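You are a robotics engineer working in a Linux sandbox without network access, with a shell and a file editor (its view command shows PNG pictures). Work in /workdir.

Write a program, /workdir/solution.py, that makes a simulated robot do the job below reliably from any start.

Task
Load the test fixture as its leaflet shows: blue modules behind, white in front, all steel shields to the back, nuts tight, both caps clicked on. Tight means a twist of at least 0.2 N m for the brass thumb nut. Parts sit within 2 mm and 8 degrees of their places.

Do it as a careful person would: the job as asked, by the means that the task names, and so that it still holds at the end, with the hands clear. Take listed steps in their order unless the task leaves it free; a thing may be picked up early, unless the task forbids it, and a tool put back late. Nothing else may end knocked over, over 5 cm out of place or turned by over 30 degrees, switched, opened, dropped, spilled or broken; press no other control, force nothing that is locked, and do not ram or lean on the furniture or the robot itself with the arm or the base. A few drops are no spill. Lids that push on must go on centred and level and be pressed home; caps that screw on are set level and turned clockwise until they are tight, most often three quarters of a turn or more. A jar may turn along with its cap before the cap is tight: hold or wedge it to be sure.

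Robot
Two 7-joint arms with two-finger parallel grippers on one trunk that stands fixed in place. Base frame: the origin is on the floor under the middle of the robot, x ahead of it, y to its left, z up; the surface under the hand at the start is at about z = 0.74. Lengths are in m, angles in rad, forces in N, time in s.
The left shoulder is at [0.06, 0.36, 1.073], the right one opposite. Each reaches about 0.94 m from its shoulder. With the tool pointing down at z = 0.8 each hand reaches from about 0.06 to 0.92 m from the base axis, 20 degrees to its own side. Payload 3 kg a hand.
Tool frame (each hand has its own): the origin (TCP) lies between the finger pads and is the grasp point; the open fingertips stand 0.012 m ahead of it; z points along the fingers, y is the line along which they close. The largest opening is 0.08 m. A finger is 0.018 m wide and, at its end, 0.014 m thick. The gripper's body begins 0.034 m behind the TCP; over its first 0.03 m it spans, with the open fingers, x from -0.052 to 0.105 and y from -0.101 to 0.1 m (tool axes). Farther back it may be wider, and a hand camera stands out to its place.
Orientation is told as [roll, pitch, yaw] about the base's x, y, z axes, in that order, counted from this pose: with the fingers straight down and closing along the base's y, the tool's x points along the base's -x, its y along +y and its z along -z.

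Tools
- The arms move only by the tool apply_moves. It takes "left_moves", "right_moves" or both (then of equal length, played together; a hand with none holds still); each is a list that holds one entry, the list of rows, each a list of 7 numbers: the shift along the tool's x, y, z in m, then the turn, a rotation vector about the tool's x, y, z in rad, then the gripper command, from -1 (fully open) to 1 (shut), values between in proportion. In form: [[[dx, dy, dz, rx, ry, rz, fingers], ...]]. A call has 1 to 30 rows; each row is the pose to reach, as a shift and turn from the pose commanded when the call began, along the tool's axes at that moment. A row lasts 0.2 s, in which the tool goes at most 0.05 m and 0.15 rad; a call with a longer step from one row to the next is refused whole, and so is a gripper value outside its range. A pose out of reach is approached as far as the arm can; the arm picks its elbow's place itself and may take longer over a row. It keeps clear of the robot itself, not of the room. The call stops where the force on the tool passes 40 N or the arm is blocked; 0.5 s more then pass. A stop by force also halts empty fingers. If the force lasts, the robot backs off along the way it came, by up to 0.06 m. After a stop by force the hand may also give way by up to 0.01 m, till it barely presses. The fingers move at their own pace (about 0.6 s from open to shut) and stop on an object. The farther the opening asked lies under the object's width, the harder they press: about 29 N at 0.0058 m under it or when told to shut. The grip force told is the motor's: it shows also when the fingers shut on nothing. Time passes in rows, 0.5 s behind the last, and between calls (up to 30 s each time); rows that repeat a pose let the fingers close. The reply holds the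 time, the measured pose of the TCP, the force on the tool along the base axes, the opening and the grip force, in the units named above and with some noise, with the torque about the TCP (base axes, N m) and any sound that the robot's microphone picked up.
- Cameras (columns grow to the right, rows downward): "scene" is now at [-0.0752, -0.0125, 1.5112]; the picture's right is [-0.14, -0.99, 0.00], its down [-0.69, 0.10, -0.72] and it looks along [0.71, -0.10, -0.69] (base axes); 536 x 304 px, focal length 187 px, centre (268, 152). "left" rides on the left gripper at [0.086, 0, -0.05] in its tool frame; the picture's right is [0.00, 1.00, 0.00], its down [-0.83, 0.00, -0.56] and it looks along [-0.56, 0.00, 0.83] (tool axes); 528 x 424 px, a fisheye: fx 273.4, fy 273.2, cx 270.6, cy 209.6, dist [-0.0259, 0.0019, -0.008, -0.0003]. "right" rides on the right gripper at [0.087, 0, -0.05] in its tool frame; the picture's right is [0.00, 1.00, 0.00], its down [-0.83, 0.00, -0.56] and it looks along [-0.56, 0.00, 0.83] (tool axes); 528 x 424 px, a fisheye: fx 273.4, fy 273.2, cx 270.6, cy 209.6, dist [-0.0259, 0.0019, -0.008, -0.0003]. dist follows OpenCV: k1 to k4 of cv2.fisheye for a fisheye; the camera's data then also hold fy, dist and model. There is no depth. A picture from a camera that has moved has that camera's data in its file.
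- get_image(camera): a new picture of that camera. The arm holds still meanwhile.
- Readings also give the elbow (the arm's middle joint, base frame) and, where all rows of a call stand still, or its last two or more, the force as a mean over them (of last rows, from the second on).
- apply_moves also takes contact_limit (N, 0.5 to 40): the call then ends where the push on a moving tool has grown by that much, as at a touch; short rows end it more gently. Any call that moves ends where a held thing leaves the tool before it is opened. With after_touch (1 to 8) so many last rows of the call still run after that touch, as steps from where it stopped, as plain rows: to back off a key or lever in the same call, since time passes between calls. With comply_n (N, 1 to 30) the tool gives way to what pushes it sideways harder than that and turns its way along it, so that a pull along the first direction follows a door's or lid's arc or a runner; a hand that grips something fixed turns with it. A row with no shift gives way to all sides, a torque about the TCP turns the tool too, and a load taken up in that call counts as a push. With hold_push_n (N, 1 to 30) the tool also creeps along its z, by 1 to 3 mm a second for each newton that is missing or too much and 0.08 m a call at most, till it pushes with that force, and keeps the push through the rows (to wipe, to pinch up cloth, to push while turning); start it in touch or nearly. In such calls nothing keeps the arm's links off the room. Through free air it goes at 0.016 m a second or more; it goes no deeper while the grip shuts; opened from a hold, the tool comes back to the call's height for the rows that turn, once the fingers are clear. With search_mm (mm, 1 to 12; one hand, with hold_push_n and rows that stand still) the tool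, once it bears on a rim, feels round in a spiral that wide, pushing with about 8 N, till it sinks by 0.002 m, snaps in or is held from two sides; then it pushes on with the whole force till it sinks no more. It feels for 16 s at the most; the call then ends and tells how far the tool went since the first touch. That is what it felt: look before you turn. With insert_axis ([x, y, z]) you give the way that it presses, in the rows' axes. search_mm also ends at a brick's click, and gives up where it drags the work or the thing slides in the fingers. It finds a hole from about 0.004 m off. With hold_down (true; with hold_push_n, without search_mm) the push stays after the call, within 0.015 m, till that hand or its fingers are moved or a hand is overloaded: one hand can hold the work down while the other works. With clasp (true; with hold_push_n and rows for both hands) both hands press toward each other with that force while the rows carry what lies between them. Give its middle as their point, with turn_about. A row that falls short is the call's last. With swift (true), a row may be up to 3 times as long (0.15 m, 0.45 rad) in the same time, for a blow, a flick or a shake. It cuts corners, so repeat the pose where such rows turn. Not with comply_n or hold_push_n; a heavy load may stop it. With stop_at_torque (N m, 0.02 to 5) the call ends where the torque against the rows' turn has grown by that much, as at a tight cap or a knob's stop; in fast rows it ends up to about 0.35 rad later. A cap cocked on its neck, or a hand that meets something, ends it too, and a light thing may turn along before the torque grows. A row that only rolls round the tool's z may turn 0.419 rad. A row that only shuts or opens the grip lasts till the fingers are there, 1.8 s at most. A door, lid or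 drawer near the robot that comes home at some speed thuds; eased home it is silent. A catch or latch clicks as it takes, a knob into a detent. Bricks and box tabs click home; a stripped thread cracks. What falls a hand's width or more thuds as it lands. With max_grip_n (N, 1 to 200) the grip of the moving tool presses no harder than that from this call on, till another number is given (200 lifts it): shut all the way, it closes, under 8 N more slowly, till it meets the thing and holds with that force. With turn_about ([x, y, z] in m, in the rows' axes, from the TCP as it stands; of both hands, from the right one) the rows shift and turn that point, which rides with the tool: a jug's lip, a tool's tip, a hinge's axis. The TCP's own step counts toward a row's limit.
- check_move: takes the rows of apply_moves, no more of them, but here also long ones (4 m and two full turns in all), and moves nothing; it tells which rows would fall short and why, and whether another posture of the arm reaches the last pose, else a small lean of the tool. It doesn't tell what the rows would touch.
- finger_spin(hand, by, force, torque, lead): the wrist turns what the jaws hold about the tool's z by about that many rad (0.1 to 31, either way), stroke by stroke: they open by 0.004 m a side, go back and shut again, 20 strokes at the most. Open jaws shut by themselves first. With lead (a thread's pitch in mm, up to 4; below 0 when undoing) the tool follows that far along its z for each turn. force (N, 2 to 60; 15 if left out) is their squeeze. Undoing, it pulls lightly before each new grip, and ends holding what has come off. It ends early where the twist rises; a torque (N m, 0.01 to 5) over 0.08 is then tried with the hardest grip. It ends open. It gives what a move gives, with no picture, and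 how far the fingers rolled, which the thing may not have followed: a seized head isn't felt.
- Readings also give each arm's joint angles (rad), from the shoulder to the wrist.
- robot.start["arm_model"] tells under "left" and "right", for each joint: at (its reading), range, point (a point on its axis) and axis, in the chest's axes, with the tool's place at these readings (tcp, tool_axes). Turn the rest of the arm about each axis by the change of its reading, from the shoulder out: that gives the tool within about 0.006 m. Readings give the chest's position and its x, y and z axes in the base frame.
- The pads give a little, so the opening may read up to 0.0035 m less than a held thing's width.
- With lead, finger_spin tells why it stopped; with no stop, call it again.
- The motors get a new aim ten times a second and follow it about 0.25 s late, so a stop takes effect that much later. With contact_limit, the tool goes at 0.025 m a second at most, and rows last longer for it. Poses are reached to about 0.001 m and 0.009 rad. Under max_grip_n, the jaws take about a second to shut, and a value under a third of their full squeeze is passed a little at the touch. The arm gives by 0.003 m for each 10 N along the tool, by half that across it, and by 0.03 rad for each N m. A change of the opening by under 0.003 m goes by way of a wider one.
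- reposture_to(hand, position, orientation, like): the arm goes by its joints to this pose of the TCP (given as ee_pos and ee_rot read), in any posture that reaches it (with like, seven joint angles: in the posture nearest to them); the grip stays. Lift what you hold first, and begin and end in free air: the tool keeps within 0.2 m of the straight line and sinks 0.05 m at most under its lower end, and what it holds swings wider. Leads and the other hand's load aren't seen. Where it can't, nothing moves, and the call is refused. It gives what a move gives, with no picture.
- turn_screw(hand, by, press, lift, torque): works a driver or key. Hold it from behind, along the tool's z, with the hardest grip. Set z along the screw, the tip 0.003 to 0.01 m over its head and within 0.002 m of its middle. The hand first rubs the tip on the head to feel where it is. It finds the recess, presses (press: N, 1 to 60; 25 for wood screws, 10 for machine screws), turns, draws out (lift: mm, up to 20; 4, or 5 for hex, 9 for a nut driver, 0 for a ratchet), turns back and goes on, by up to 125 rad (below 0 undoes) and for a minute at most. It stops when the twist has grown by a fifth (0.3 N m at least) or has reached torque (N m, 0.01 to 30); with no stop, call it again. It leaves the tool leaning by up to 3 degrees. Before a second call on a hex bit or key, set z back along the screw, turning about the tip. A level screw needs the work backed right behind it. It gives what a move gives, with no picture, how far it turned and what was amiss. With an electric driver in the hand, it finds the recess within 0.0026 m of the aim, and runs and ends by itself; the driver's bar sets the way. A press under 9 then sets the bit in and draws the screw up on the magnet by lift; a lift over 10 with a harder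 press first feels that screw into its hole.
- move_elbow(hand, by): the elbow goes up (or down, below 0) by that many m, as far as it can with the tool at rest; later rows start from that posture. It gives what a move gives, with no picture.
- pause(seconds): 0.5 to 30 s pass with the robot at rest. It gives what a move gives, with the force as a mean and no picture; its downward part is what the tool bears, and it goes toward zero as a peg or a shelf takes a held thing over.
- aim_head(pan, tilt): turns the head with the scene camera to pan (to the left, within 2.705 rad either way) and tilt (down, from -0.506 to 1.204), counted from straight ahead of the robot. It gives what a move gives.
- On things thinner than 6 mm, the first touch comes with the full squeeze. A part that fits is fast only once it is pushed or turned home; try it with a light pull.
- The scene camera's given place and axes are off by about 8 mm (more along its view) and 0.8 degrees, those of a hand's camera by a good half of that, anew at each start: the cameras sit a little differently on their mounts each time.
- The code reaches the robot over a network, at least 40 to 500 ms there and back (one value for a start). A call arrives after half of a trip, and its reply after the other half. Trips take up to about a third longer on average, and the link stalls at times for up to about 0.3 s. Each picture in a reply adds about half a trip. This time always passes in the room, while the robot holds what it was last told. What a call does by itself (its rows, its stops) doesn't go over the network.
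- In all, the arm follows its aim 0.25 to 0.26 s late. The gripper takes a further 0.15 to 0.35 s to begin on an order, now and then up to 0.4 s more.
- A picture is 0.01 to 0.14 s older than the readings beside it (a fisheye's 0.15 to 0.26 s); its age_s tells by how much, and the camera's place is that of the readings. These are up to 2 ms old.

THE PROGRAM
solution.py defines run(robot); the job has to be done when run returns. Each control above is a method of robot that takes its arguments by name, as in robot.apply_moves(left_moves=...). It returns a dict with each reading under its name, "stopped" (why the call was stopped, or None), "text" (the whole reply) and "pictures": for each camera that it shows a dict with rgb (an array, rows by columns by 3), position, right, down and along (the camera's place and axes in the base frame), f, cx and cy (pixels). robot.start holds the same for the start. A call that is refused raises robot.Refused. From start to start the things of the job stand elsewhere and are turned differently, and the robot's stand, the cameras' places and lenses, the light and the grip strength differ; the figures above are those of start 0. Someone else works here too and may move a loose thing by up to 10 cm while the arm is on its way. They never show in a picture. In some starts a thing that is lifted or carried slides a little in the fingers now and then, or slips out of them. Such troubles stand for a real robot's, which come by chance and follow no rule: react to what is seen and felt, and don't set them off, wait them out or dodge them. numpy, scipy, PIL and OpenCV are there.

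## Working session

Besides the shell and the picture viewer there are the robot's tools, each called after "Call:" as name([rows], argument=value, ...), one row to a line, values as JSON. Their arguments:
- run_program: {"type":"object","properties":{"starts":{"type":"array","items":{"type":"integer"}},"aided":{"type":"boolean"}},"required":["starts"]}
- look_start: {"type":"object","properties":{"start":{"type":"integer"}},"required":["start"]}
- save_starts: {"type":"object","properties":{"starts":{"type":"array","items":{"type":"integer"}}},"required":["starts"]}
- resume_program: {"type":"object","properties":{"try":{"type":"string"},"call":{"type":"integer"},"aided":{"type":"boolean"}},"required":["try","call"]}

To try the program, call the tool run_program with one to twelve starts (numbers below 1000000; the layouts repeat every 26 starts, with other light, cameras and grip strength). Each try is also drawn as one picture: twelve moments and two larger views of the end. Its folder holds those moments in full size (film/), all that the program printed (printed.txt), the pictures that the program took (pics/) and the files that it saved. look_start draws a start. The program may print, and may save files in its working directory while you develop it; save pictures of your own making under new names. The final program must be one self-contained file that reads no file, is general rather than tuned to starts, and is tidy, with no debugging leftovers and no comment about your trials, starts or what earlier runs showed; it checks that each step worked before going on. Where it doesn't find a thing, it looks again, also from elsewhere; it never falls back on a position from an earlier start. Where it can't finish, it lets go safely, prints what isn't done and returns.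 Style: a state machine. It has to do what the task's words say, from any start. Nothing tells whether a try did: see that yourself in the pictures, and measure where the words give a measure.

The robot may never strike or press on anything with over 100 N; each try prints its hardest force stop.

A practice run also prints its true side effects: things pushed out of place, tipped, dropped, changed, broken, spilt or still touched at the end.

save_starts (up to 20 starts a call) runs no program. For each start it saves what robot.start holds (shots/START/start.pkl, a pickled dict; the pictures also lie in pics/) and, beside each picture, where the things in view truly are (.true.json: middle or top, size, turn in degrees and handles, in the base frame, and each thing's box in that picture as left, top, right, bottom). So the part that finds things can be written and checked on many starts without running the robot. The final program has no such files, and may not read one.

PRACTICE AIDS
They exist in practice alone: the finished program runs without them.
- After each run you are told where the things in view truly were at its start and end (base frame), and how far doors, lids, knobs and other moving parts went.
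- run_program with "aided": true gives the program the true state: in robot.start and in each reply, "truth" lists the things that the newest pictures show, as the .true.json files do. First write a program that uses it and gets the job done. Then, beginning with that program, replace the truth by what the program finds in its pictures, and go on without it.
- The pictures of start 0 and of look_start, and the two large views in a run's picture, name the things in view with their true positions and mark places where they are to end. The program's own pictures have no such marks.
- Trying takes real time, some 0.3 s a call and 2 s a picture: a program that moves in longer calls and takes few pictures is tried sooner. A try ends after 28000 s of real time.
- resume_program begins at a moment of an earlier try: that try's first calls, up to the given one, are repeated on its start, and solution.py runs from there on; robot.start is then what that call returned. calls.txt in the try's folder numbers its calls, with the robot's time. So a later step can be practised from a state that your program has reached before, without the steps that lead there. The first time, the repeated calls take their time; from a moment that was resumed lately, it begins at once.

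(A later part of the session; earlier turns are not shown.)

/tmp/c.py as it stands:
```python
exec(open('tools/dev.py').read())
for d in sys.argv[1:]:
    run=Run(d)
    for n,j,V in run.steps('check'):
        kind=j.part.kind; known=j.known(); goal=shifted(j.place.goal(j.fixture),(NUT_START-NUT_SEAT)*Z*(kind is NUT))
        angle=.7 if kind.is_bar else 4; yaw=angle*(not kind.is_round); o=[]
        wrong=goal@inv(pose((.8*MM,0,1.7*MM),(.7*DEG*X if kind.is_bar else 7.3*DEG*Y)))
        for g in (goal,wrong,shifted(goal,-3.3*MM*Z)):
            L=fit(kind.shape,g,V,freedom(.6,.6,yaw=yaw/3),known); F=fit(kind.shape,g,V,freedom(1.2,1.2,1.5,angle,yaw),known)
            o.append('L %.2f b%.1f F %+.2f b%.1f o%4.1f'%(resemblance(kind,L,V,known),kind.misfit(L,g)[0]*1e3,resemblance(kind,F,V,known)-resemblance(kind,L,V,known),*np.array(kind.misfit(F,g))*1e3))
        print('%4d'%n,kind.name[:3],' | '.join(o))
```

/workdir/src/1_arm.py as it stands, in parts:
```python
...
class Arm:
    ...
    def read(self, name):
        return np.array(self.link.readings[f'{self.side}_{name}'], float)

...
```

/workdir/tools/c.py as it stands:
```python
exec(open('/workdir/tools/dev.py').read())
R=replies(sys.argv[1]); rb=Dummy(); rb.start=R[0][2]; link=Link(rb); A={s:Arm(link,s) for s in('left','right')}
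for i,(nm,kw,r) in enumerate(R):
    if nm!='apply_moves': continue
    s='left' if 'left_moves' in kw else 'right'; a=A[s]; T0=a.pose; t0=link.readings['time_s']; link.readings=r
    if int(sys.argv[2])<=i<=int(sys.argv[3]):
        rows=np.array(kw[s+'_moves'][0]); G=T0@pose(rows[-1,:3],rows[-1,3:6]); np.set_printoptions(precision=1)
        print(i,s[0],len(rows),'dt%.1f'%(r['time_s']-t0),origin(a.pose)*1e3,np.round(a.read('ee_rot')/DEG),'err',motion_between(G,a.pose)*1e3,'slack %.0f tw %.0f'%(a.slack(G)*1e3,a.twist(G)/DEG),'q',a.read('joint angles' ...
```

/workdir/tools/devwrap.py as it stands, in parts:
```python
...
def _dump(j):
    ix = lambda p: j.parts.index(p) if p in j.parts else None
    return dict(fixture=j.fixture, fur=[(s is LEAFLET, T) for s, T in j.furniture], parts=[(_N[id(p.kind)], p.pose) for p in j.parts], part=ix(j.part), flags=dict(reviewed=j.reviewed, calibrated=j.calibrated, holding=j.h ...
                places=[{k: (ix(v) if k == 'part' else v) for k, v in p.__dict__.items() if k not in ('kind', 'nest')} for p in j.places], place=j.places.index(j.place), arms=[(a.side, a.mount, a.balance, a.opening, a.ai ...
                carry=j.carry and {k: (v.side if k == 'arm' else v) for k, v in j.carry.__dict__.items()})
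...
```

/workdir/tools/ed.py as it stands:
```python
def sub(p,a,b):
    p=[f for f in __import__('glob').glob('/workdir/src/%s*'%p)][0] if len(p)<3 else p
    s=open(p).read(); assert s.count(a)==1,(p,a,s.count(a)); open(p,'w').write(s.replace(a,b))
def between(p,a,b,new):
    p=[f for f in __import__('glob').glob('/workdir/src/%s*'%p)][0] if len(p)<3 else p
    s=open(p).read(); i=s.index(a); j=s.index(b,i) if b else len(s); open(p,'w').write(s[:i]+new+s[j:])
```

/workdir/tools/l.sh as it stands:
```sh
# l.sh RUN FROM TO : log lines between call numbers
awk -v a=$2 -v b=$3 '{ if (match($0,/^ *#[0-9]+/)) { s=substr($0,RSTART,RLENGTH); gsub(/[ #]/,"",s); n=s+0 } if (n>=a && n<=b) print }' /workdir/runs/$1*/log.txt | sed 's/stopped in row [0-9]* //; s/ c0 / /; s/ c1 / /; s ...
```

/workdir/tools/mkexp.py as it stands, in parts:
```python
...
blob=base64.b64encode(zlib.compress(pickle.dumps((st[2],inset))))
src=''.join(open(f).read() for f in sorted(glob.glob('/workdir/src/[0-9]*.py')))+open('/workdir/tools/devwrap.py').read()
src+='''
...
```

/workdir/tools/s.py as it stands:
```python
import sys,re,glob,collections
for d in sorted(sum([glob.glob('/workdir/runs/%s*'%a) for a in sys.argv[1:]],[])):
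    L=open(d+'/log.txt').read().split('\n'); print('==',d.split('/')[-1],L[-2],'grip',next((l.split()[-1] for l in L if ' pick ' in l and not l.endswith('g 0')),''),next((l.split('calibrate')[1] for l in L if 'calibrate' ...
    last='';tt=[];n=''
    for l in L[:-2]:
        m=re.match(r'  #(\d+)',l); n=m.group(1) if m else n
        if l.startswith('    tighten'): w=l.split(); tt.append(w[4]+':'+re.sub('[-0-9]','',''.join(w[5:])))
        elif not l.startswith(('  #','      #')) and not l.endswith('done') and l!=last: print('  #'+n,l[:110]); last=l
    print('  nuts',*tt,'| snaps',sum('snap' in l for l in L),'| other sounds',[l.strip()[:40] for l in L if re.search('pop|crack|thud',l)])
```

Call:
run_program(starts=[28,29,32,34,35,37,38,39,42,44,47,51], aided=true)

```text
start 28: the program ran to its end; ended at 2815 s after 1077 calls; force stops 0; side effects: none; picture: runs/032_start28/film.png
truly, at the start (base frame, m): nest bar middle [0.913, -0.402, 0.749], turned -84.0 degrees; contact bar middle [0.628, -0.356, 0.746], turned -94.0 degrees; blue sensor module middle [0.839, 0.366, 0.748], turned -95.0 degrees; blue sensor module middle [0.835, 0.325, 0.748], turned -95.0 degrees; blue sensor module middle [0.831, 0.285, 0.748], turned -95.0 degrees; blue sensor module middle [0.827, 0.244, 0.748], turned -95.0 degrees; blue sensor module middle [0.823, 0.203, 0.748], turned -95.0 degrees; nest bar middle [0.802, -0.36, 0.749], turned -84.0 degrees; contact bar middle [0.698, -0.337, 0.746], turned -89.0 degrees; white sensor module middle [0.787, 0.371, 0.748], turned 85.0 degrees; white sensor module middle [0.783, 0.33, 0.748], turned 85.0 degrees; white sensor module middle [0.779, 0.29, 0.748], turned 85.0 degrees; white sensor module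 middle [0.775, 0.249, 0.748], turned 85.0 degrees; white sensor module middle [0.772, 0.208, 0.748], turned 85.0 degrees; brass thumb nut middle [0.588, 0.235, 0.747], turned -86.0 degrees; brass thumb nut middle [0.651, 0.229, 0.747], turned -114.0 degrees
truly, at the end (base frame, m): nest bar middle [0.778, -0.05, 0.763], turned 90.0 degrees; contact bar middle [0.777, -0.051, 0.777], turned -90.0 degrees; blue sensor module middle [0.849, 0.025, 0.766], turned -90.0 degrees; blue sensor module middle [0.848, -0.013, 0.766], turned -90.0 degrees; blue sensor module middle [0.848, -0.051, 0.766], turned -90.0 degrees; blue sensor module middle [0.848, -0.089, 0.766], turned -89.0 degrees; blue sensor module middle [0.848, -0.127, 0.766], turned -90.0 degrees; nest bar middle [0.848, -0.051, 0.763], turned -90.0 degrees; contact bar middle [0.85, -0.051, 0.777], turned -90.0 degrees; white sensor module middle [0.778, 0.025, 0.766], turned -89.0 degrees; white sensor module middle [0.778, -0.012, 0.766], turned -89.0 degrees; white sensor module middle [0.778, -0.051, 0.766], turned -90.0 degrees; white sensor module middle [0.778, -0.089, 0.766], turned -90.0 degrees; white sensor module middle [0.778, -0.127, 0.766], turned -90.0 degrees; brass thumb nut middle [0.777, 0.071, 0.789], turned -118.0 degrees; brass thumb nut middle [0.777, -0.173, 0.789], turned -159.0 degrees

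start 29: the program ran to its end; ended at 644 s after 273 calls; force stops 0; side effects: none; picture: runs/032_start29/film.png
truly, at the start (base frame, m): nest bar middle [0.897, -0.356, 0.749], turned -83.0 degrees; contact bar middle [0.742, -0.394, 0.746], turned -95.0 degrees; blue sensor module middle [0.814, 0.301, 0.748], turned -88.0 degrees; blue sensor module middle [0.815, 0.26, 0.748], turned -88.0 degrees; blue sensor module middle [0.816, 0.219, 0.748], turned -88.0 degrees; blue sensor module middle [0.817, 0.178, 0.748], turned -88.0 degrees; blue sensor module middle [0.818, 0.137, 0.748], turned -88.0 degrees; nest bar middle [0.813, -0.336, 0.749], turned -96.0 degrees; contact bar middle [0.588, -0.34, 0.746], turned -93.0 degrees; white sensor module middle [0.762, 0.299, 0.748], turned 92.0 degrees; white sensor module middle [0.763, 0.258, 0.748], turned 92.0 degrees; white sensor module middle [0.764, 0.217, 0.748], turned 92.0 degrees; white sensor module middle [0.765, 0.176, 0.748], turned 92.0 degrees; white sensor module middle [0.766, 0.135, 0.748], turned 92.0 degrees; brass thumb nut middle [0.595, 0.315, 0.747], turned -54.0 degrees; brass thumb nut middle [0.69, 0.311, 0.747], turned -105.0 degrees
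truly, at the end (base frame, m): nest bar middle [0.778, -0.05, 0.763], turned -90.0 degrees; contact bar middle [0.742, -0.394, 0.746], turned -95.0 degrees; blue sensor module middle [0.848, 0.025, 0.766], turned -91.0 degrees; blue sensor module middle [0.848, -0.013, 0.766], turned -90.0 degrees; blue sensor module middle [0.848, -0.051, 0.766], turned -90.0 degrees; blue sensor module middle [0.848, -0.089, 0.766], turned -90.0 degrees; blue sensor module middle [0.848, -0.126, 0.766], turned -90.0 degrees; nest bar middle [0.848, -0.051, 0.763], turned -90.0 degrees; contact bar middle [0.588, -0.34, 0.746], turned -93.0 degrees; white sensor module middle [0.762, 0.299, 0.748], turned 92.0 degrees; white sensor module middle [0.763, 0.258, 0.748], turned 92.0 degrees; white sensor module middle [0.764, 0.217, 0.748], turned 92.0 degrees; white sensor module middle [0.765, 0.176, 0.748], turned 92.0 degrees; white sensor module middle [0.766, 0.135, 0.748], turned 92.0 degrees; brass thumb nut middle [0.595, 0.315, 0.747], turned -54.0 degrees; brass thumb nut middle [0.69, 0.311, 0.747], turned -105.0 degrees

start 32: the program ran to its end; ended at 1356 s after 624 calls; force stops 0; side effects: none; picture: runs/032_start32/film.png
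truly, at the start (base frame, m): nest bar middle [0.883, -0.403, 0.749], turned -87.0 degrees; contact bar middle [0.731, -0.368, 0.746], turned -84.0 degrees; blue sensor module middle [0.84, 0.378, 0.748], turned -91.0 degrees; blue sensor module middle [0.839, 0.337, 0.748], turned -91.0 degrees; blue sensor module middle [0.838, 0.296, 0.748], turned -91.0 degrees; blue sensor module middle [0.837, 0.255, 0.748], turned -91.0 degrees; blue sensor module middle [0.837, 0.214, 0.748], turned -91.0 degrees; nest bar middle [0.81, -0.389, 0.749], turned -97.0 degrees; contact bar middle [0.628, -0.349, 0.746], turned -73.0 degrees; white sensor module middle [0.788, 0.379, 0.748], turned 89.0 degrees; white sensor module middle [0.787, 0.338, 0.748], turned 89.0 degrees; white sensor module middle [0.786, 0.297, 0.748], turned 89.0 degrees; white sensor module middle [0.785, 0.256, 0.748], turned 89.0 degrees; white sensor module middle [0.785, 0.215, 0.748], turned 89.0 degrees; brass thumb nut middle [0.686, 0.357, 0.747], turned -79.0 degrees; brass thumb nut middle [0.652, 0.158, 0.747], turned -108.0 degrees
truly, at the end (base frame, m): nest bar middle [0.778, -0.051, 0.763], turned -90.0 degrees; contact bar middle [0.777, -0.05, 0.777], turned -90.0 degrees; blue sensor module middle [0.848, 0.025, 0.766], turned -89.0 degrees; blue sensor module middle [0.848, -0.013, 0.766], turned -89.0 degrees; blue sensor module middle [0.848, -0.051, 0.766], turned -90.0 degrees; blue sensor module middle [0.849, -0.089, 0.766], turned -90.0 degrees; blue sensor module middle [0.848, -0.127, 0.766], turned -90.0 degrees; nest bar middle [0.848, -0.051, 0.763], turned -90.0 degrees; contact bar middle [0.849, -0.05, 0.777], turned -90.0 degrees; white sensor module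 middle [0.778, 0.026, 0.766], turned -90.0 degrees; white sensor module middle [0.778, -0.013, 0.766], turned -90.0 degrees; white sensor module middle [0.778, -0.051, 0.766], turned -90.0 degrees; white sensor module middle [0.777, -0.089, 0.766], turned -90.0 degrees; white sensor module middle [0.777, -0.126, 0.766], turned -90.0 degrees; brass thumb nut middle [0.652, 0.158, 0.747], turned -108.0 degrees; brass thumb nut middle [0.849, -0.173, 0.789], turned 158.0 degrees

start 34: the program ran to its end; ended at 2461 s after 1095 calls; force stops 1, the hardest at 40 N; side effects: none; picture: runs/032_start34/film.png
truly, at the start (base frame, m): nest bar middle [0.882, -0.338, 0.749], turned -88.0 degrees; contact bar middle [0.755, -0.341, 0.746], turned -94.0 degrees; blue sensor module middle [0.82, 0.376, 0.748], turned -84.0 degrees; blue sensor module middle [0.824, 0.335, 0.748], turned -84.0 degrees; blue sensor module middle [0.829, 0.294, 0.748], turned -84.0 degrees; blue sensor module middle [0.833, 0.253, 0.748], turned -84.0 degrees; blue sensor module middle [0.838, 0.213, 0.748], turned -84.0 degrees; nest bar middle [0.817, -0.37, 0.749], turned -92.0 degrees; contact bar middle [0.681, -0.402, 0.746], turned -77.0 degrees; white sensor module middle [0.768, 0.37, 0.748], turned 96.0 degrees; white sensor module middle [0.773, 0.329, 0.748], turned 96.0 degrees; white sensor module middle [0.777, 0.289, 0.748], turned 96.0 degrees; white sensor module middle [0.782, 0.248, 0.748], turned 96.0 degrees; white sensor module middle [0.786, 0.207, 0.748], turned 96.0 degrees; brass thumb nut middle [0.59, 0.251, 0.747], turned -77.0 degrees; brass thumb nut middle [0.654, 0.25, 0.747], turned -82.0 degrees
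truly, at the end (base frame, m): nest bar middle [0.849, -0.051, 0.763], turned -90.0 degrees; contact bar middle [0.85, -0.05, 0.777], turned -90.0 degrees; blue sensor module middle [0.849, 0.024, 0.766], turned -90.0 degrees; blue sensor module middle [0.849, -0.013, 0.766], turned -90.0 degrees; blue sensor module middle [0.849, -0.052, 0.766], turned -90.0 degrees; blue sensor module middle [0.849, -0.09, 0.766], turned -90.0 degrees; blue sensor module middle [0.849, -0.127, 0.766], turned -90.0 degrees; nest bar middle [0.777, -0.051, 0.763], turned -90.0 degrees; contact bar middle [0.778, -0.051, 0.777], turned -90.0 degrees; white sensor module middle [0.777, 0.025, 0.766], turned -90.0 degrees; white sensor module middle [0.777, -0.014, 0.766], turned -90.0 degrees; white sensor module middle [0.778, -0.052, 0.766], turned -90.0 degrees; white sensor module middle [0.778, -0.089, 0.766], turned -90.0 degrees; white sensor module middle [0.777, -0.127, 0.766], turned -90.0 degrees; brass thumb nut middle [0.777, 0.071, 0.789], turned -111.0 degrees; brass thumb nut middle [0.777, -0.173, 0.789], turned -126.0 degrees

start 35: the program ran to its end; ended at 2525 s after 987 calls; force stops 0; side effects: none; picture: runs/032_start35/film.png
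truly, at the start (base frame, m): nest bar middle [0.895, -0.4, 0.749], turned -96.0 degrees; contact bar middle [0.739, -0.378, 0.746], turned -92.0 degrees; blue sensor module middle [0.86, 0.353, 0.748], turned -98.0 degrees; blue sensor module middle [0.855, 0.312, 0.748], turned -98.0 degrees; blue sensor module middle [0.849, 0.271, 0.748], turned -98.0 degrees; blue sensor module middle [0.844, 0.231, 0.748], turned -98.0 degrees; blue sensor module middle [0.839, 0.19, 0.748], turned -98.0 degrees; nest bar middle [0.788, -0.356, 0.749], turned -89.0 degrees; contact bar middle [0.591, -0.322, 0.746], turned -88.0 degrees; white sensor module middle [0.809, 0.359, 0.748], turned 82.0 degrees; white sensor module middle [0.803, 0.319, 0.748], turned 82.0 degrees; white sensor module middle [0.798, 0.278, 0.748], turned 82.0 degrees; white sensor module middle [0.792, 0.237, 0.748], turned 82.0 degrees; white sensor module middle [0.787, 0.197, 0.748], turned 82.0 degrees; brass thumb nut middle [0.611, 0.315, 0.747], turned -97.0 degrees; brass thumb nut middle [0.633, 0.171, 0.747], turned -122.0 degrees
truly, at the end (base frame, m): nest bar middle [0.777, -0.051, 0.763], turned -90.0 degrees; contact bar middle [0.777, -0.05, 0.777], turned -90.0 degrees; blue sensor module middle [0.849, 0.026, 0.766], turned -90.0 degrees; blue sensor module middle [0.849, -0.012, 0.766], turned -90.0 degrees; blue sensor module middle [0.849, -0.05, 0.766], turned -90.0 degrees; blue sensor module middle [0.849, -0.088, 0.766], turned -90.0 degrees; blue sensor module middle [0.849, -0.126, 0.766], turned -90.0 degrees; nest bar middle [0.849, -0.05, 0.763], turned -90.0 degrees; contact bar middle [0.849, -0.05, 0.777], turned -90.0 degrees; white sensor module middle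 [0.776, 0.025, 0.766], turned -90.0 degrees; white sensor module middle [0.776, -0.013, 0.766], turned -89.0 degrees; white sensor module middle [0.777, -0.051, 0.766], turned -90.0 degrees; white sensor module middle [0.777, -0.089, 0.766], turned -90.0 degrees; white sensor module middle [0.777, -0.127, 0.766], turned -90.0 degrees; brass thumb nut middle [0.777, -0.172, 0.789], turned -179.0 degrees; brass thumb nut middle [0.849, -0.172, 0.789], turned 179.0 degrees

start 37: the program ran to its end; ended at 607 s after 264 calls; force stops 0; side effects: none; picture: runs/032_start37/film.png
truly, at the start (base frame, m): nest bar middle [0.881, -0.394, 0.749], turned -95.0 degrees; contact bar middle [0.639, -0.366, 0.746], turned -90.0 degrees; blue sensor module middle [0.833, 0.344, 0.748], turned -76.0 degrees; blue sensor module middle [0.843, 0.304, 0.748], turned -76.0 degrees; blue sensor module middle [0.852, 0.264, 0.748], turned -76.0 degrees; blue sensor module middle [0.862, 0.224, 0.748], turned -76.0 degrees; blue sensor module middle [0.872, 0.184, 0.748], turned -76.0 degrees; nest bar middle [0.798, -0.355, 0.749], turned -96.0 degrees; contact bar middle [0.678, -0.296, 0.746], turned -89.0 degrees; white sensor module middle [0.783, 0.332, 0.748], turned 104.0 degrees; white sensor module middle [0.792, 0.292, 0.748], turned 104.0 degrees; white sensor module middle [0.802, 0.252, 0.748], turned 104.0 degrees; white sensor module middle [0.811, 0.212, 0.748], turned 104.0 degrees; white sensor module middle [0.821, 0.172, 0.748], turned 104.0 degrees; brass thumb nut middle [0.626, 0.307, 0.747], turned -103.0 degrees; brass thumb nut middle [0.709, 0.276, 0.747], turned -96.0 degrees
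truly, at the end (base frame, m): nest bar middle [0.777, -0.051, 0.763], turned -90.0 degrees; contact bar middle [0.639, -0.366, 0.746], turned -90.0 degrees; blue sensor module middle [0.833, 0.345, 0.748], turned -76.0 degrees; blue sensor module middle [0.849, -0.012, 0.766], turned -90.0 degrees; blue sensor module middle [0.849, -0.05, 0.766], turned -90.0 degrees; blue sensor module middle [0.849, -0.088, 0.766], turned -90.0 degrees; blue sensor module middle [0.85, -0.126, 0.766], turned -90.0 degrees; nest bar middle [0.849, -0.05, 0.763], turned -90.0 degrees; contact bar middle [0.678, -0.296, 0.746], turned -89.0 degrees; white sensor module middle [0.811, 0.212, 0.748], turned 104.0 degrees; white sensor module middle [0.821, 0.173, 0.748], turned 104.0 degrees; red coding cap middle [0.64, -0.12, 0.752], turned -74.0 degrees; flat module tray middle [0.827, 0.258, 0.743], turned -76.0 degrees; fixture leaflet middle [1.029, -0.043, 0.873], turned -92.0 degrees; blue t-shirt middle [0.655, 0.754, 0.755], its own corners (two of the hem, then the upper outer ends) [[0.94, 0.835, 0.742], [0.948, 0.794, 0.755], [0.603, 0.929, 0.752], [0.598, 0.928, 0.741]], the middle of its top edge [0.499, 0.774, 0.752], 31% lying open

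start 38: the program ran to its end; ended at 255 s after 106 calls; force stops 0; side effects: none; picture: runs/032_start38/film.png
truly, at the start (base frame, m): nest bar middle [0.906, -0.388, 0.749], turned -77.0 degrees; contact bar middle [0.74, -0.363, 0.746], turned -93.0 degrees; blue sensor module middle [0.864, 0.307, 0.748], turned -103.0 degrees; blue sensor module middle [0.855, 0.267, 0.748], turned -103.0 degrees; blue sensor module middle [0.846, 0.227, 0.748], turned -103.0 degrees; blue sensor module middle [0.837, 0.187, 0.748], turned -103.0 degrees; blue sensor module middle [0.828, 0.147, 0.748], turned -103.0 degrees; nest bar middle [0.806, -0.374, 0.749], turned -95.0 degrees; contact bar middle [0.646, -0.308, 0.746], turned -114.0 degrees; white sensor module middle [0.813, 0.318, 0.748], turned 77.0 degrees; white sensor module middle [0.804, 0.278, 0.748], turned 77.0 degrees; white sensor module middle [0.795, 0.238, 0.748], turned 77.0 degrees; white sensor module middle [0.786, 0.198, 0.748], turned 77.0 degrees; white sensor module middle [0.777, 0.158, 0.748], turned 77.0 degrees; brass thumb nut middle [0.589, 0.316, 0.747], turned -126.0 degrees; brass thumb nut middle [0.623, 0.155, 0.747], turned -115.0 degrees
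truly, at the end (base frame, m): nest bar middle [0.907, -0.388, 0.749], turned -77.0 degrees; contact bar middle [0.74, -0.363, 0.746], turned -93.0 degrees; blue sensor module middle [0.855, 0.267, 0.748], turned -103.0 degrees; blue sensor module middle [0.846, 0.227, 0.748], turned -103.0 degrees; blue sensor module middle [0.837, 0.187, 0.748], turned -103.0 degrees; blue sensor module middle [0.828, 0.147, 0.748], turned -103.0 degrees; nest bar middle [0.849, -0.051, 0.763], turned -90.0 degrees; contact bar middle [0.646, -0.308, 0.746], turned -114.0 degrees; white sensor module middle [0.795, 0.238, 0.748], turned 77.0 degrees; white sensor module middle [0.786, 0.198, 0.748], turned 77.0 degrees; white sensor module middle [0.777, 0.158, 0.748], turned 77.0 degrees; brass thumb nut middle [0.589, 0.316, 0.747], turned -126.0 degrees; brass thumb nut middle [0.623, 0.155, 0.747], turned -115.0 degrees; brass thumb nut middle [0.695, 0.063, 0.747], turned -78.0 degrees; red coding cap middle [0.608, -0.055, 0.752], turned -76.0 degrees; yellow coding cap middle [0.677, 0.019, 0.752], turned -84.0 degrees

start 39: the program ran to its end; ended at 2592 s after 1018 calls; force stops 1, the hardest at 40 N; side effects: none; picture: runs/032_start39/film.png
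truly, at the start (base frame, m): nest bar middle [0.91, -0.284, 0.749], turned -88.0 degrees; contact bar middle [0.767, -0.412, 0.746], turned -90.0 degrees; blue sensor module middle [0.822, 0.343, 0.748], turned -89.0 degrees; blue sensor module middle [0.823, 0.302, 0.748], turned -89.0 degrees; blue sensor module middle [0.824, 0.261, 0.748], turned -89.0 degrees; blue sensor module middle [0.825, 0.22, 0.748], turned -89.0 degrees; blue sensor module middle [0.826, 0.179, 0.748], turned -89.0 degrees; nest bar middle [0.845, -0.376, 0.749], turned -87.0 degrees; contact bar middle [0.614, -0.343, 0.746], turned -105.0 degrees; white sensor module middle [0.77, 0.342, 0.748], turned 91.0 degrees; white sensor module middle [0.771, 0.301, 0.748], turned 91.0 degrees; white sensor module middle [0.772, 0.26, 0.748], turned 91.0 degrees; white sensor module middle [0.773, 0.219, 0.748], turned 91.0 degrees; white sensor module middle [0.774, 0.178, 0.748], turned 91.0 degrees; brass thumb nut middle [0.632, 0.327, 0.747], turned -66.0 degrees; brass thumb nut middle [0.611, 0.278, 0.747], turned -105.0 degrees
truly, at the end (base frame, m): nest bar middle [0.848, -0.05, 0.763], turned -90.0 degrees; contact bar middle [0.777, -0.05, 0.777], turned -90.0 degrees; blue sensor module middle [0.848, 0.026, 0.766], turned -90.0 degrees; blue sensor module middle [0.848, -0.011, 0.766], turned -90.0 degrees; blue sensor module middle [0.848, -0.05, 0.766], turned -90.0 degrees; blue sensor module middle [0.848, -0.087, 0.766], turned -90.0 degrees; blue sensor module middle [0.848, -0.125, 0.766], turned -90.0 degrees; nest bar middle [0.778, -0.05, 0.763], turned -90.0 degrees; contact bar middle [0.849, -0.05, 0.777], turned -90.0 degrees; white sensor module middle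 [0.778, 0.026, 0.766], turned -90.0 degrees; white sensor module middle [0.778, -0.012, 0.766], turned -90.0 degrees; white sensor module middle [0.778, -0.05, 0.766], turned -90.0 degrees; white sensor module middle [0.778, -0.088, 0.766], turned -90.0 degrees; white sensor module middle [0.778, -0.126, 0.766], turned -90.0 degrees; brass thumb nut middle [0.777, 0.071, 0.789], turned -121.0 degrees; brass thumb nut middle [0.777, -0.173, 0.789], turned -151.0 degrees

start 42: the program ran to its end; ended at 192 s after 79 calls; force stops 1, the hardest at 50 N; side effects: none; picture: runs/032_start42/film.png
truly, at the start (base frame, m): nest bar middle [0.944, -0.361, 0.749], turned -87.0 degrees; contact bar middle [0.744, -0.364, 0.746], turned -80.0 degrees; blue sensor module middle [0.821, 0.337, 0.748], turned -72.0 degrees; blue sensor module middle [0.834, 0.298, 0.748], turned -72.0 degrees; blue sensor module middle [0.846, 0.259, 0.748], turned -72.0 degrees; blue sensor module middle [0.859, 0.22, 0.748], turned -72.0 degrees; blue sensor module middle [0.872, 0.181, 0.748], turned -72.0 degrees; nest bar middle [0.844, -0.372, 0.749], turned -101.0 degrees; contact bar middle [0.611, -0.28, 0.746], turned -84.0 degrees; white sensor module middle [0.772, 0.321, 0.748], turned 108.0 degrees; white sensor module middle [0.784, 0.282, 0.748], turned 108.0 degrees; white sensor module middle [0.797, 0.243, 0.748], turned 108.0 degrees; white sensor module middle [0.809, 0.204, 0.748], turned 108.0 degrees; white sensor module middle [0.822, 0.165, 0.748], turned 108.0 degrees; brass thumb nut middle [0.615, 0.227, 0.747], turned -55.0 degrees; brass thumb nut middle [0.701, 0.313, 0.747], turned -84.0 degrees
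truly, at the end (base frame, m): nest bar middle [0.944, -0.361, 0.749], turned -87.0 degrees; contact bar middle [0.744, -0.364, 0.746], turned -80.0 degrees; blue sensor module middle [0.821, 0.337, 0.748], turned -72.0 degrees; blue sensor module middle [0.834, 0.298, 0.748], turned -72.0 degrees; blue sensor module middle [0.846, 0.259, 0.748], turned -72.0 degrees; blue sensor module middle [0.859, 0.22, 0.748], turned -72.0 degrees; blue sensor module middle [0.872, 0.181, 0.748], turned -72.0 degrees; nest bar middle [0.844, -0.372, 0.749], turned -101.0 degrees; contact bar middle [0.611, -0.28, 0.746], turned -84.0 degrees; white sensor module middle [0.772, 0.321, 0.748], turned 108.0 degrees; white sensor module middle [0.784, 0.282, 0.748], turned 108.0 degrees; white sensor module middle [0.797, 0.243, 0.748], turned 108.0 degrees; white sensor module middle [0.809, 0.204, 0.748], turned 108.0 degrees; white sensor module middle [0.822, 0.165, 0.748], turned 108.0 degrees; brass thumb nut middle [0.615, 0.227, 0.747], turned -55.0 degrees; brass thumb nut middle [0.701, 0.313, 0.747], turned -84.0 degrees

start 44: the program ran to its end; ended at 198 s after 82 calls; force stops 0; side effects: none; picture: runs/032_start44/film.png
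truly, at the start (base frame, m): nest bar middle [0.927, -0.4, 0.749], turned -85.0 degrees; contact bar middle [0.739, -0.334, 0.746], turned -89.0 degrees; blue sensor module middle [0.846, 0.328, 0.748], turned -98.0 degrees; blue sensor module middle [0.84, 0.288, 0.748], turned -98.0 degrees; blue sensor module middle [0.835, 0.247, 0.748], turned -98.0 degrees; blue sensor module middle [0.829, 0.207, 0.748], turned -98.0 degrees; blue sensor module middle [0.824, 0.166, 0.748], turned -98.0 degrees; nest bar middle [0.819, -0.391, 0.749], turned -88.0 degrees; contact bar middle [0.658, -0.399, 0.746], turned -84.0 degrees; white sensor module middle [0.794, 0.335, 0.748], turned 82.0 degrees; white sensor module middle [0.789, 0.295, 0.748], turned 82.0 degrees; white sensor module middle [0.783, 0.254, 0.748], turned 82.0 degrees; white sensor module middle [0.778, 0.214, 0.748], turned 82.0 degrees; white sensor module middle [0.772, 0.173, 0.748], turned 82.0 degrees; brass thumb nut middle [0.614, 0.324, 0.747], turned -92.0 degrees; brass thumb nut middle [0.632, 0.143, 0.747], turned -63.0 degrees
truly, at the end (base frame, m): nest bar middle [0.927, -0.4, 0.749], turned -85.0 degrees; contact bar middle [0.739, -0.334, 0.746], turned -89.0 degrees; blue sensor module middle [0.835, 0.247, 0.748], turned -98.0 degrees; blue sensor module middle [0.829, 0.207, 0.748], turned -98.0 degrees; blue sensor module middle [0.824, 0.166, 0.748], turned -98.0 degrees; nest bar middle [0.808, -0.04, 0.763], turned -87.0 degrees; contact bar middle [0.658, -0.399, 0.746], turned -84.0 degrees; white sensor module middle [0.778, 0.214, 0.748], turned 82.0 degrees; white sensor module middle [0.772, 0.173, 0.748], turned 82.0 degrees; red coding cap middle [0.686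, -0.207, 0.752], turned -122.0 degrees; yellow coding cap middle [0.647, 0.034, 0.752], turned -116.0 degrees; flat module tray middle [0.809, 0.251, 0.743], turned -98.0 degrees; fixture leaflet middle [1.056, -0.032, 0.873], turned -88.0 degrees

start 47: the program ran to its end; ended at 233 s after 99 calls; force stops 0; side effects: none; picture: runs/032_start47/film.png
truly, at the start (base frame, m): nest bar middle [0.891, -0.372, 0.749], turned -90.0 degrees; contact bar middle [0.727, -0.37, 0.746], turned -89.0 degrees; blue sensor module middle [0.832, 0.379, 0.748], turned -86.0 degrees; blue sensor module middle [0.835, 0.339, 0.748], turned -86.0 degrees; blue sensor module middle [0.838, 0.298, 0.748], turned -86.0 degrees; blue sensor module middle [0.841, 0.257, 0.748], turned -86.0 degrees; blue sensor module middle [0.844, 0.216, 0.748], turned -86.0 degrees; nest bar middle [0.814, -0.344, 0.749], turned -85.0 degrees; contact bar middle [0.578, -0.324, 0.746], turned -88.0 degrees; white sensor module middle [0.78, 0.376, 0.748], turned 94.0 degrees; white sensor module middle [0.783, 0.335, 0.748], turned 94.0 degrees; white sensor module middle [0.786, 0.294, 0.748], turned 94.0 degrees; white sensor module middle [0.789, 0.253, 0.748], turned 94.0 degrees; white sensor module middle [0.792, 0.212, 0.748], turned 94.0 degrees; brass thumb nut middle [0.66, 0.302, 0.747], turned -102.0 degrees; brass thumb nut middle [0.659, 0.213, 0.747], turned -82.0 degrees
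truly, at the end (base frame, m): nest bar middle [0.891, -0.373, 0.749], turned -90.0 degrees; contact bar middle [0.727, -0.37, 0.746], turned -89.0 degrees; blue sensor module middle [0.841, 0.257, 0.748], turned -86.0 degrees; blue sensor module middle [0.844, 0.216, 0.748], turned -86.0 degrees; nest bar middle [0.849, -0.051, 0.763], turned -90.0 degrees; contact bar middle [0.578, -0.324, 0.746], turned -88.0 degrees; white sensor module middle [0.789, 0.253, 0.748], turned 94.0 degrees; white sensor module middle [0.792, 0.212, 0.748], turned 94.0 degrees; brass thumb nut middle [0.66, 0.302, 0.747], turned -102.0 degrees; brass thumb nut middle [0.659, 0.213, 0.747], turned -82.0 degrees; brass thumb nut middle [0.643, 0.1, 0.747], turned -108.0 degrees; brass thumb nut middle [0.692, 0.138, 0.747], turned -104.0 degrees; red coding cap middle [0.688, -0.22, 0.752], turned -107.0 degrees; yellow coding cap middle [0.681, 0.009, 0.752], turned -92.0 degrees; blue t-shirt middle [0.655, 0.754, 0.755], its own corners (two of the hem, then the upper outer ends) [[0.94, 0.835, 0.742], [0.948, 0.794, 0.755], [0.603, 0.929, 0.752], [0.598, 0.928, 0.741]], the middle of its top edge [0.499, 0.774, 0.752], 31% lying open; flat module tray middle [0.812, 0.296, 0.743], turned -86.0 degrees

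start 51: the program ran to its end; ended at 745 s after 342 calls; force stops 0; side effects: none; picture: runs/032_start51/film.png
truly, at the start (base frame, m): nest bar middle [0.934, -0.379, 0.749], turned -105.0 degrees; contact bar middle [0.731, -0.376, 0.746], turned -92.0 degrees; blue sensor module middle [0.83, 0.366, 0.748], turned -78.0 degrees; blue sensor module middle [0.838, 0.326, 0.748], turned -78.0 degrees; blue sensor module middle [0.846, 0.286, 0.748], turned -78.0 degrees; blue sensor module middle [0.854, 0.246, 0.748], turned -78.0 degrees; blue sensor module middle [0.863, 0.206, 0.748], turned -78.0 degrees; nest bar middle [0.785, -0.361, 0.749], turned -89.0 degrees; contact bar middle [0.652, -0.315, 0.746], turned -83.0 degrees; white sensor module middle [0.779, 0.356, 0.748], turned 102.0 degrees; white sensor module middle [0.787, 0.316, 0.748], turned 102.0 degrees; white sensor module middle [0.795, 0.276, 0.748], turned 102.0 degrees; white sensor module middle [0.804, 0.235, 0.748], turned 102.0 degrees; white sensor module middle [0.812, 0.195, 0.748], turned 102.0 degrees; brass thumb nut middle [0.609, 0.213, 0.747], turned -76.0 degrees; brass thumb nut middle [0.669, 0.262, 0.747], turned -98.0 degrees
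truly, at the end (base frame, m): nest bar middle [0.778, -0.05, 0.763], turned -90.0 degrees; blue sensor module middle [0.85, 0.026, 0.766], turned -90.0 degrees; blue sensor module middle [0.85, -0.012, 0.766], turned -90.0 degrees; blue sensor module middle [0.85, -0.05, 0.766], turned -90.0 degrees; nest bar middle [0.85, -0.05, 0.763], turned -90.0 degrees; contact bar middle [0.652, -0.315, 0.746], turned -83.0 degrees; white sensor module middle [0.779, 0.356, 0.748], turned 102.0 degrees; white sensor module middle [0.787, 0.316, 0.748], turned 102.0 degrees; white sensor module middle [0.795, 0.276, 0.748], turned 102.0 degrees; white sensor module middle [0.677, 0.158, 0.744], turned 0.0 degrees; brass thumb nut middle [0.609, 0.213, 0.747], turned -76.0 degrees; brass thumb nut middle [0.669, 0.262, 0.747], turned -98.0 degrees; brass thumb nut middle [0.609, 0.136, 0.747], turned -119.0 degrees; brass thumb nut middle [0.615, 0.07, 0.747], turned -62.0 degrees; yellow coding cap middle [0.674, 0.087, 0.752], turned -98.0 degrees; flat module tray middle [0.821, 0.281, 0.743], turned -78.0 degrees
```

```bash
cd /workdir; sed -i "s/        elif not l.startswith(('  #','      #'))/        elif not l.startswith(('  ','Traceback')) and l/" tools/s.py; python3 tools/s.py 032 | cut -c1-150; tail -9 runs/032_start44/log.txt
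```

```text
== 032_start28 cpu 125 calls 1077 grip 32  [732.6 -51.  754. ] -0.8 picks 30 touch 13 retries 2
  #543 back right thumb nut: the part lies elsewhere than it did
  #1071 The fixture is loaded.
  nuts 7.8:r!w!WWWWWW 8.6:r!wr!wr!w!WWWWWW 7.8:r!w!WWWWWW 6.4:r!w!W! | snaps 2 | other sounds []
== 032_start29 cpu 61 calls 273 grip 35  [733.5 -50.5 753.5] -1.0 picks 12 touch 1 retries 0
  #270 no. 1 white module: the fingers met something on the way down
  #270 _pickle.PicklingError: Can't pickle <class '<run_path>.Carry'>: import of module '<run_path>' failed
  nuts | snaps 0 | other sounds []
== 032_start32 cpu 94 calls 624 grip 43  [733.2 -50.6 753.7] -0.4 picks 25 touch 7 retries 0
  #621 back left thumb nut: the fingers met something on the way down
  #621 _pickle.PicklingError: Can't pickle <class '<run_path>.Carry'>: import of module '<run_path>' failed
  nuts 6.5:r!w!W! | snaps 0 | other sounds []
== 032_start34 cpu 105 calls 1095 grip 28  [733.4 -50.4 753.6] -1.2 picks 26 touch 6 retries 0
  #1089 The fixture is loaded.
  nuts 7.8:r!w!WWWWWW 10.1:r!wr!wr!wr!wr!wr!wr!wr!wr!wr!wr!w 2.6:r!wr!wr!w!WWWWWW 7.8:r!w!WWWWWW 7.8:r!w!WWWWWW | snaps 2 | other sounds []
== 032_start35 cpu 120 calls 987 grip 38  [732.3 -50.4 753.9] -0.3 picks 29 touch 7 retries 0
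  #611 back left thumb nut: the part lies elsewhere than it did
  #985 right yellow cap: the left arm stopped: it fell short
  #985 _pickle.PicklingError: Can't pickle <class '<run_path>.Carry'>: import of module '<run_path>' failed
  nuts 6.3:r!w!W! 7.7:r!w!WWWWWW 6.3:r!w!W! 6.3:r!w!W! | snaps 1 | other sounds []
== 032_start37 cpu 55 calls 264 grip 45  [732.7 -49.7 753.7] -0.3 picks 11 touch 0 retries 0
  #259 no. 5 blue module: the part has slid in the fingers
  #259 _pickle.PicklingError: Can't pickle <class '<run_path>.Carry'>: import of module '<run_path>' failed
  nuts | snaps 0 | other sounds []
== 032_start38 cpu 37 calls 106 grip 40  [732.4 -50.  754. ] 1.1 picks 2 touch 0 retries 0
  #93 front nest bar: the right arm stopped: it fell short
  #93 _pickle.PicklingError: Can't pickle <class '<run_path>.Carry'>: import of module '<run_path>' failed
  nuts | snaps 0 | other sounds []
== 032_start39 cpu 101 calls 1018 grip 26  [733.2 -51.  753.8] -0.3 picks 26 touch 19 retries 4
  #1010 right yellow cap: the part does not sit in its place
  #1010 _pickle.PicklingError: Can't pickle <class '<run_path>.Carry'>: import of module '<run_path>' failed
  nuts 7.7:r!w!WWWWWW 7.9:r!w!WWWWWW 7.7:r!w!WWWWWW 7.8:r!w!WWWWWW | snaps 1 | other sounds []
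== 032_start42 cpu 33 calls 79 grip 41  [733.1 -49.7 753.5] 0.0 picks 1 touch 2 retries 0
  #70 back nest bar: the right arm stopped: stopped in row 9 (right hand): the force on the tool passed its limit at
  #70 _pickle.PicklingError: Can't pickle <class '<run_path>.Carry'>: import of module '<run_path>' failed
  nuts | snaps 0 | other sounds []
== 032_start44 cpu 33 calls 82 grip 21  [733.1 -50.4 753.8] -0.6 picks 1 touch 0 retries 0
  #75 back nest bar: the left arm stopped: stopped in row 6 (right hand): the held thing left the tool; the commande
  #75 back nest bar: the part slipped out of the fingers
  #75 _pickle.PicklingError: Can't pickle <class '<run_path>.Carry'>: import of module '<run_path>' failed
  nuts | snaps 0 | other sounds []
== 032_start47 cpu 41 calls 99 grip 26  [732.3 -51.1 753.9] -0.8 picks 2 touch 0 retries 0
  #93 front nest bar: the part slipped out of the fingers
  #93 _pickle.PicklingError: Can't pickle <class '<run_path>.Carry'>: import of module '<run_path>' failed
  nuts | snaps 0 | other sounds []
== 032_start51 cpu 67 calls 342 grip 22  [732.4 -50.3 754.1] -0.2 picks 15 touch 7 retries 1
  #337 no. 2 white module: the part has slid in the fingers
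  #337 _pickle.PicklingError: Can't pickle <class '<run_path>.Carry'>: import of module '<run_path>' failed
  nuts | snaps 0 | other sounds []
    ~~~~~~~~~~~~~~^^
  File "solution.py", line 1251, in run
    state = state()
  File "solution.py", line 1668, in g
    n = REC.n; _pk.dump((n, name, _dump(j)), _SF); _SF.flush(); part = j.part; t = _time.process_time(); fr = []
               ~~~~~~~~^^^^^^^^^^^^^^^^^^^^^^^^^^
_pickle.PicklingError: Can't pickle <class '<run_path>.Carry'>: import of module '<run_path>' failed

cpu 33 calls 82
```

```bash
cd /workdir; python3 - <<'E'
exec(open('/workdir/tools/ed.py').read())
p='/workdir/tools/devwrap.py'
sub(p,"if k not in ('kind', 'nest')}","if k not in ('kind', 'nest', 'tried')}")
sub(p,"n = REC.n; _pk.dump((n, name, _dump(j)), _SF); _SF.flush(); part = j.part; t = _time.process_time(); fr = []\n","n = REC.n; part = j.part; t = _time.process_time(); fr = []\n        try: _SF.write(_pk.dumps((n, name, _dump(j)))); _SF.flush()\n        except Exception as e: print('  dump failed', e)\n")
E
f() { echo "== $1"; sh tools/l.sh 032_start$1 $2 $3 135 | grep -v '^ *File\|^ *[~^]\|^ *try\|^ *Job\|^ *state\|^ *n = \|Traceback\|_pickle\|^$\|^cpu' | sed 's/ tilt 0.0//; s/match=/m/; s/(right hand): //; s/(left hand): //; s/ t[0-9]* / /'; }; f 29 262 280; python3 tools/c.py 032_start29 270 273; f 32 612 630;  python3 tools/c.py 032_start32 621 624; f 42 60 80; python3 tools/c.py 032_start42 70 79; f 38 85 110; python3 tools/c.py 032_start38 100 106; f 35 975 990; python3 tools/c.py 032_start35 985 987
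```

```text
== 29
 #262-266 check m0.64 beside=0.55 over=0.00 at [849.4 25.3 764.9] yaw -0.9 TRUE[-1.4 -0.3 1.1] y-1 t0
no. 5 blue module done
 #266-270 inspect m0.70 at [767. 135.5 746.9] yaw -178.9 TRUE[-1. -0.5 1.1] y182 t0
 #270-270 plan left via head 1 z [-0. 0.] at [ 0. 0. 13.8] -> [644. 56.] 90
 #273 the force on [0.1, 0.9, 1.7]
 #270-273 pick pixels_off=0.92 w 25.1 g 0
no. 1 white module: the fingers met something on the way down
271 l 11 dt3.8 [767.1 135.5 782.2] [0. 0. 1.] err [-0.   0.7 -0.3  1.6  1.1 -3.9] slack 60 tw -64 q [0.45, 1.0, -0.2, 1.29, 0.22, 0.87, 0.22] F [-0.1  0.2  0.1] w25.1 
273 l 9 dt3.1 [767.6 135.2 760.2] [-0.  0.  1.] err [ 0.5 -0.3  2.1 -4.   0.1 -0.1] slack 56 tw -64 q [0.44, 1.05, -0.19, 1.26, 0.23, 0.85, 0.22] F [0.1 0.9 1.7] w25.1 : the force on the tool changed by as much
== 32
 #612-616 check m0.91 beside=0.50 over=-0.10 at [ 848.9 -172.9 787.9] yaw -0.0 tilt 0.7
back right thumb nut done
 #616-621 inspect m0.78 at [792.8 123.5 747.2] yaw 0.0
 #621-621 plan left final head -100 z [ 2.6 14.8] at [ 0. 0. 16.4] -> [849.4 71.3] -90
 #624 the force on [0.4, 0.0, 0.2]
 #621-624 pick pixels_off=1.30 w 39.1 g 0
back left thumb nut: the fingers met something on the way down
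622 l 20 dt5.4 [793.4 122.5 781.7] [   0.   15. -100.] err [ 0.4 -1.1  1.9  1.1  1.1  0.7] slack 23 tw 29 q [0.27, 1.17, 0.17, 0.96, -0.46, 1.11, -1.18] F [ 0.1  0.1 -0.1] w39.1 
624 l 10 dt2.7 [792.8 122.1 762.2] [   0.   15. -100.] err [-0.5 -0.7  5.  -4.9  0.2 -0.2] slack 19 tw 29 q [0.28, 1.22, 0.16, 0.93, -0.46, 1.09, -1.18] F [0.4 0.  0.2] w39.1 ): the force on the tool changed by as muc
== 42
 #66-70 inspect m0.77 at [ 844.2 -372. 747.8] yaw 169.0 TRUE[-0.2 -0. 1.2] y-11 t0
 #70-70 plan right final head -11 z [-10. 0.] at [ 0. 122. 22.9] -> [849.3 -49.7] -180
 #70-74 pick pixels_off=0.31 w 23.4 g 41
 #75 the force on [-1.4, -5.8, -1.6]
back nest bar: the right arm stopped: the force on the tool passed its limit at 50 N (the readings are from after the sto
71 r 11 dt4.4 [ 821.  -492.   788.6] [ -0. -10. -11.] err [ 0.1  0.3  1.4 -0.9  3.7  5. ] slack 63 tw 46 q [-0.37, 1.02, 0.27, 1.3, -0.35, 0.69, 0.2] F [ 0.   0.1 -0.2] w36.6 
73 r 9 dt2.6 [ 822.1 -491.8  763.1] [ -0. -10. -11.] err [ 1.2  0.2 -1.2 -0.6 -0.1  0.1] slack 58 tw 46 q [-0.36, 1.08, 0.26, 1.26, -0.36, 0.66, 0.2] F [-0.4 -0.4  0.2] w36.6 
74 r 2 dt1.3 [ 822.  -492.   763.2] [ -0. -10. -11.] err [-0.1 -0.2  0.1  0.   0.   0. ] slack 57 tw 46 q [-0.36, 1.08, 0.26, 1.26, -0.36, 0.66, 0.2] F [ 0.1 -0.4  0.2] w23.4 
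75 r 20 dt2.5 [ 828.4 -429.2  828.7] [ -2. -10.  -8.] err [ -22.2 -257.4   -3.8  -27.    -0.5 -149.2] slack 26 tw 60 q [-0.29, 0.94, 0.28, 1.34, -0.38, 0.74, 0.26] F [-1.4 -5.8 -1.6] w23.7 ): the force on the tool passed its limit 
76 r 10 dt2.8 [ 822.1 -486.8  775.3] [  1. -10. -11.] err [ 0.1  5.1  0.1  7.3 -9.  -2.9] slack 60 tw 46 q [-0.36, 1.05, 0.26, 1.29, -0.35, 0.66, 0.2] F [-0.1 -0.2 -0.3] w23.7 
77 r 8 dt2.2 [ 822.3 -492.2  764.9] [  0. -10. -11.] err [ 0.3 -2.7  1.5  4.5  2.8 -0. ] slack 59 tw 46 q [-0.36, 1.08, 0.26, 1.26, -0.34, 0.66, 0.19] F [ 0.8 -0.2  1.4] w23.7 
78 r 2 dt2.3 [ 821.7 -492.   765. ] [  0. -10. -11.] err [-0.6  0.2  0.1 -1.5  2.3 -0.3] slack 58 tw 46 q [-0.36, 1.08, 0.26, 1.27, -0.35, 0.66, 0.19] F [-0.1  0.3 -0.3] w35.6 
79 r 4 dt1.4 [ 820.5 -492.8  791.7] [ -0. -10. -11.] err [-1.2 -0.6 -3.3 -8.9  0.7  0.4] slack 63 tw 46 q [-0.36, 1.01, 0.26, 1.31, -0.34, 0.69, 0.2] F [ 0.8 -0.1 -0.1] w35.6 
== 38
 #85-89 check m0.79 beside=0.68 over=0.00 at [848.9 -50.4 762.3] yaw 0.1 TRUE[ 0.1 -0.6 0.7] y0 t0
back nest bar done
 #89-93 inspect m0.73 at [ 906. -387.5 748.3] yaw 13.0 TRUE[-0. -0.5 0.7] y13 t0
 #93-93 plan right final head 13 z [10. 0.] at [ 0. 122. 22.9] -> [776.6 -49.9] -180
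 #93-97 pick pixels_off=0.43 w 23.5 g 40
front nest bar: the right arm stopped: it fell short
front nest bar: the right arm stopped: it fell short
front nest bar: the right arm stopped: it fell short
front nest bar: the right arm stopped: it fell short
100 r 23 dt1.3 [ 834.1 -218.2 1042. ] [ -1.  -3. 105.] err [ -44.2   50.5  267.3 -128.3   54.1 1598. ] slack 10 tw 38 q [-0.02, 1.06, 0.57, 0.56, -0.44, 1.57, -1.55] F [-0.1 -0.1 -2.6] w23.5 
101 r 23 dt1.4 [ 831.4 -219.5 1052.7] [ -1.  -3. 105.] err [ -46.9   49.2  278.  -125.7   60.5 1596.7] slack 10 tw 38 q [0.02, 1.1, 0.58, 0.44, -0.46, 1.64, -1.57] F [ 0.8  0.2 -2.2] w23.5 
102 r 23 dt1.1 [ 830.3 -220.  1060.3] [ -1.  -3. 105.] err [ -48.    48.7  285.6 -126.1   55.5 1596.3] slack 10 tw 38 q [0.01, 1.09, 0.59, 0.45, -0.47, 1.65, -1.57] F [ 0.6 -0.7 -1.5] w23.5 
103 r 22 dt5.2 [ 880.3 -268.3  773.9] [  0. -10.  13.] err [ 2.   0.4 -0.8  1.7 -7.3  0.3] slack 10 tw 38 q [0.16, 1.3, -0.11, 0.78, 0.16, 0.88, -0.18] F [ 0.  -0.2 -2.5] w23.5 
104 r 8 dt2.2 [ 878.7 -269.   762.9] [ -0. -10.  13.] err [ 0.3 -0.3  0.4 -6.8 -0.7  2.1] slack 8 tw 38 q [0.16, 1.33, -0.12, 0.76, 0.16, 0.89, -0.18] F [-0.1 -0.2 -0.5] w23.5 
105 r 2 dt1.5 [ 878.7 -269.1  761.8] [ -0. -10.  13.] err [ 0.  -0.1 -1.1  1.9  0.4  0.3] slack 8 tw 38 q [0.16, 1.34, -0.11, 0.75, 0.16, 0.89, -0.18] F [-0.2 -0.2  0. ] w35.6 
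106 r 4 dt1.4 [ 879.  -269.2  792.7] [ -0. -10.  13.] err [ 0.3 -0.2  0.9 -0.  -0.   0. ] slack 12 tw 38 q [0.16, 1.25, -0.12, 0.83, 0.15, 0.9, -0.18] F [-0.2  0.3  0.5] w35.6 
== 35
 #976-977 check_grasp slid=1.41 at [ 731.7 -105.8 787.2] yaw 50.0 tilt 0.1
 #977-981 insert short=-1.20
 #981-985 check m0.90 beside=0.35 over=0.21 at [ 732.4 -105.7 766.3] yaw -0.0 tilt 0.8
 #985-986 fasten False
right yellow cap: the left arm stopped: it fell short
986 l 12 dt3.0 [ 724.7 -118.5  819.9] [ -1.  -4. -10.] err [  -9.3  -13.     5.6  -28.1  -64.7 -176.2] slack -13 tw -80 q [0.6, 1.34, 0.08, 0.56, -0.09, 1.18, 0.47] F [-0.2 -0.2  0.6] w0.0 
987 l 2 dt1.7 [ 724.5 -118.7  820. ] [ -1.  -4. -10.] err [-0.2 -0.2  0.1  2.  -0.3 -0.9] slack 1 tw -71 q [0.6, 1.34, 0.08, 0.56, -0.09, 1.18, 0.47] F [0.  0.1 0.1] w20.1 
```

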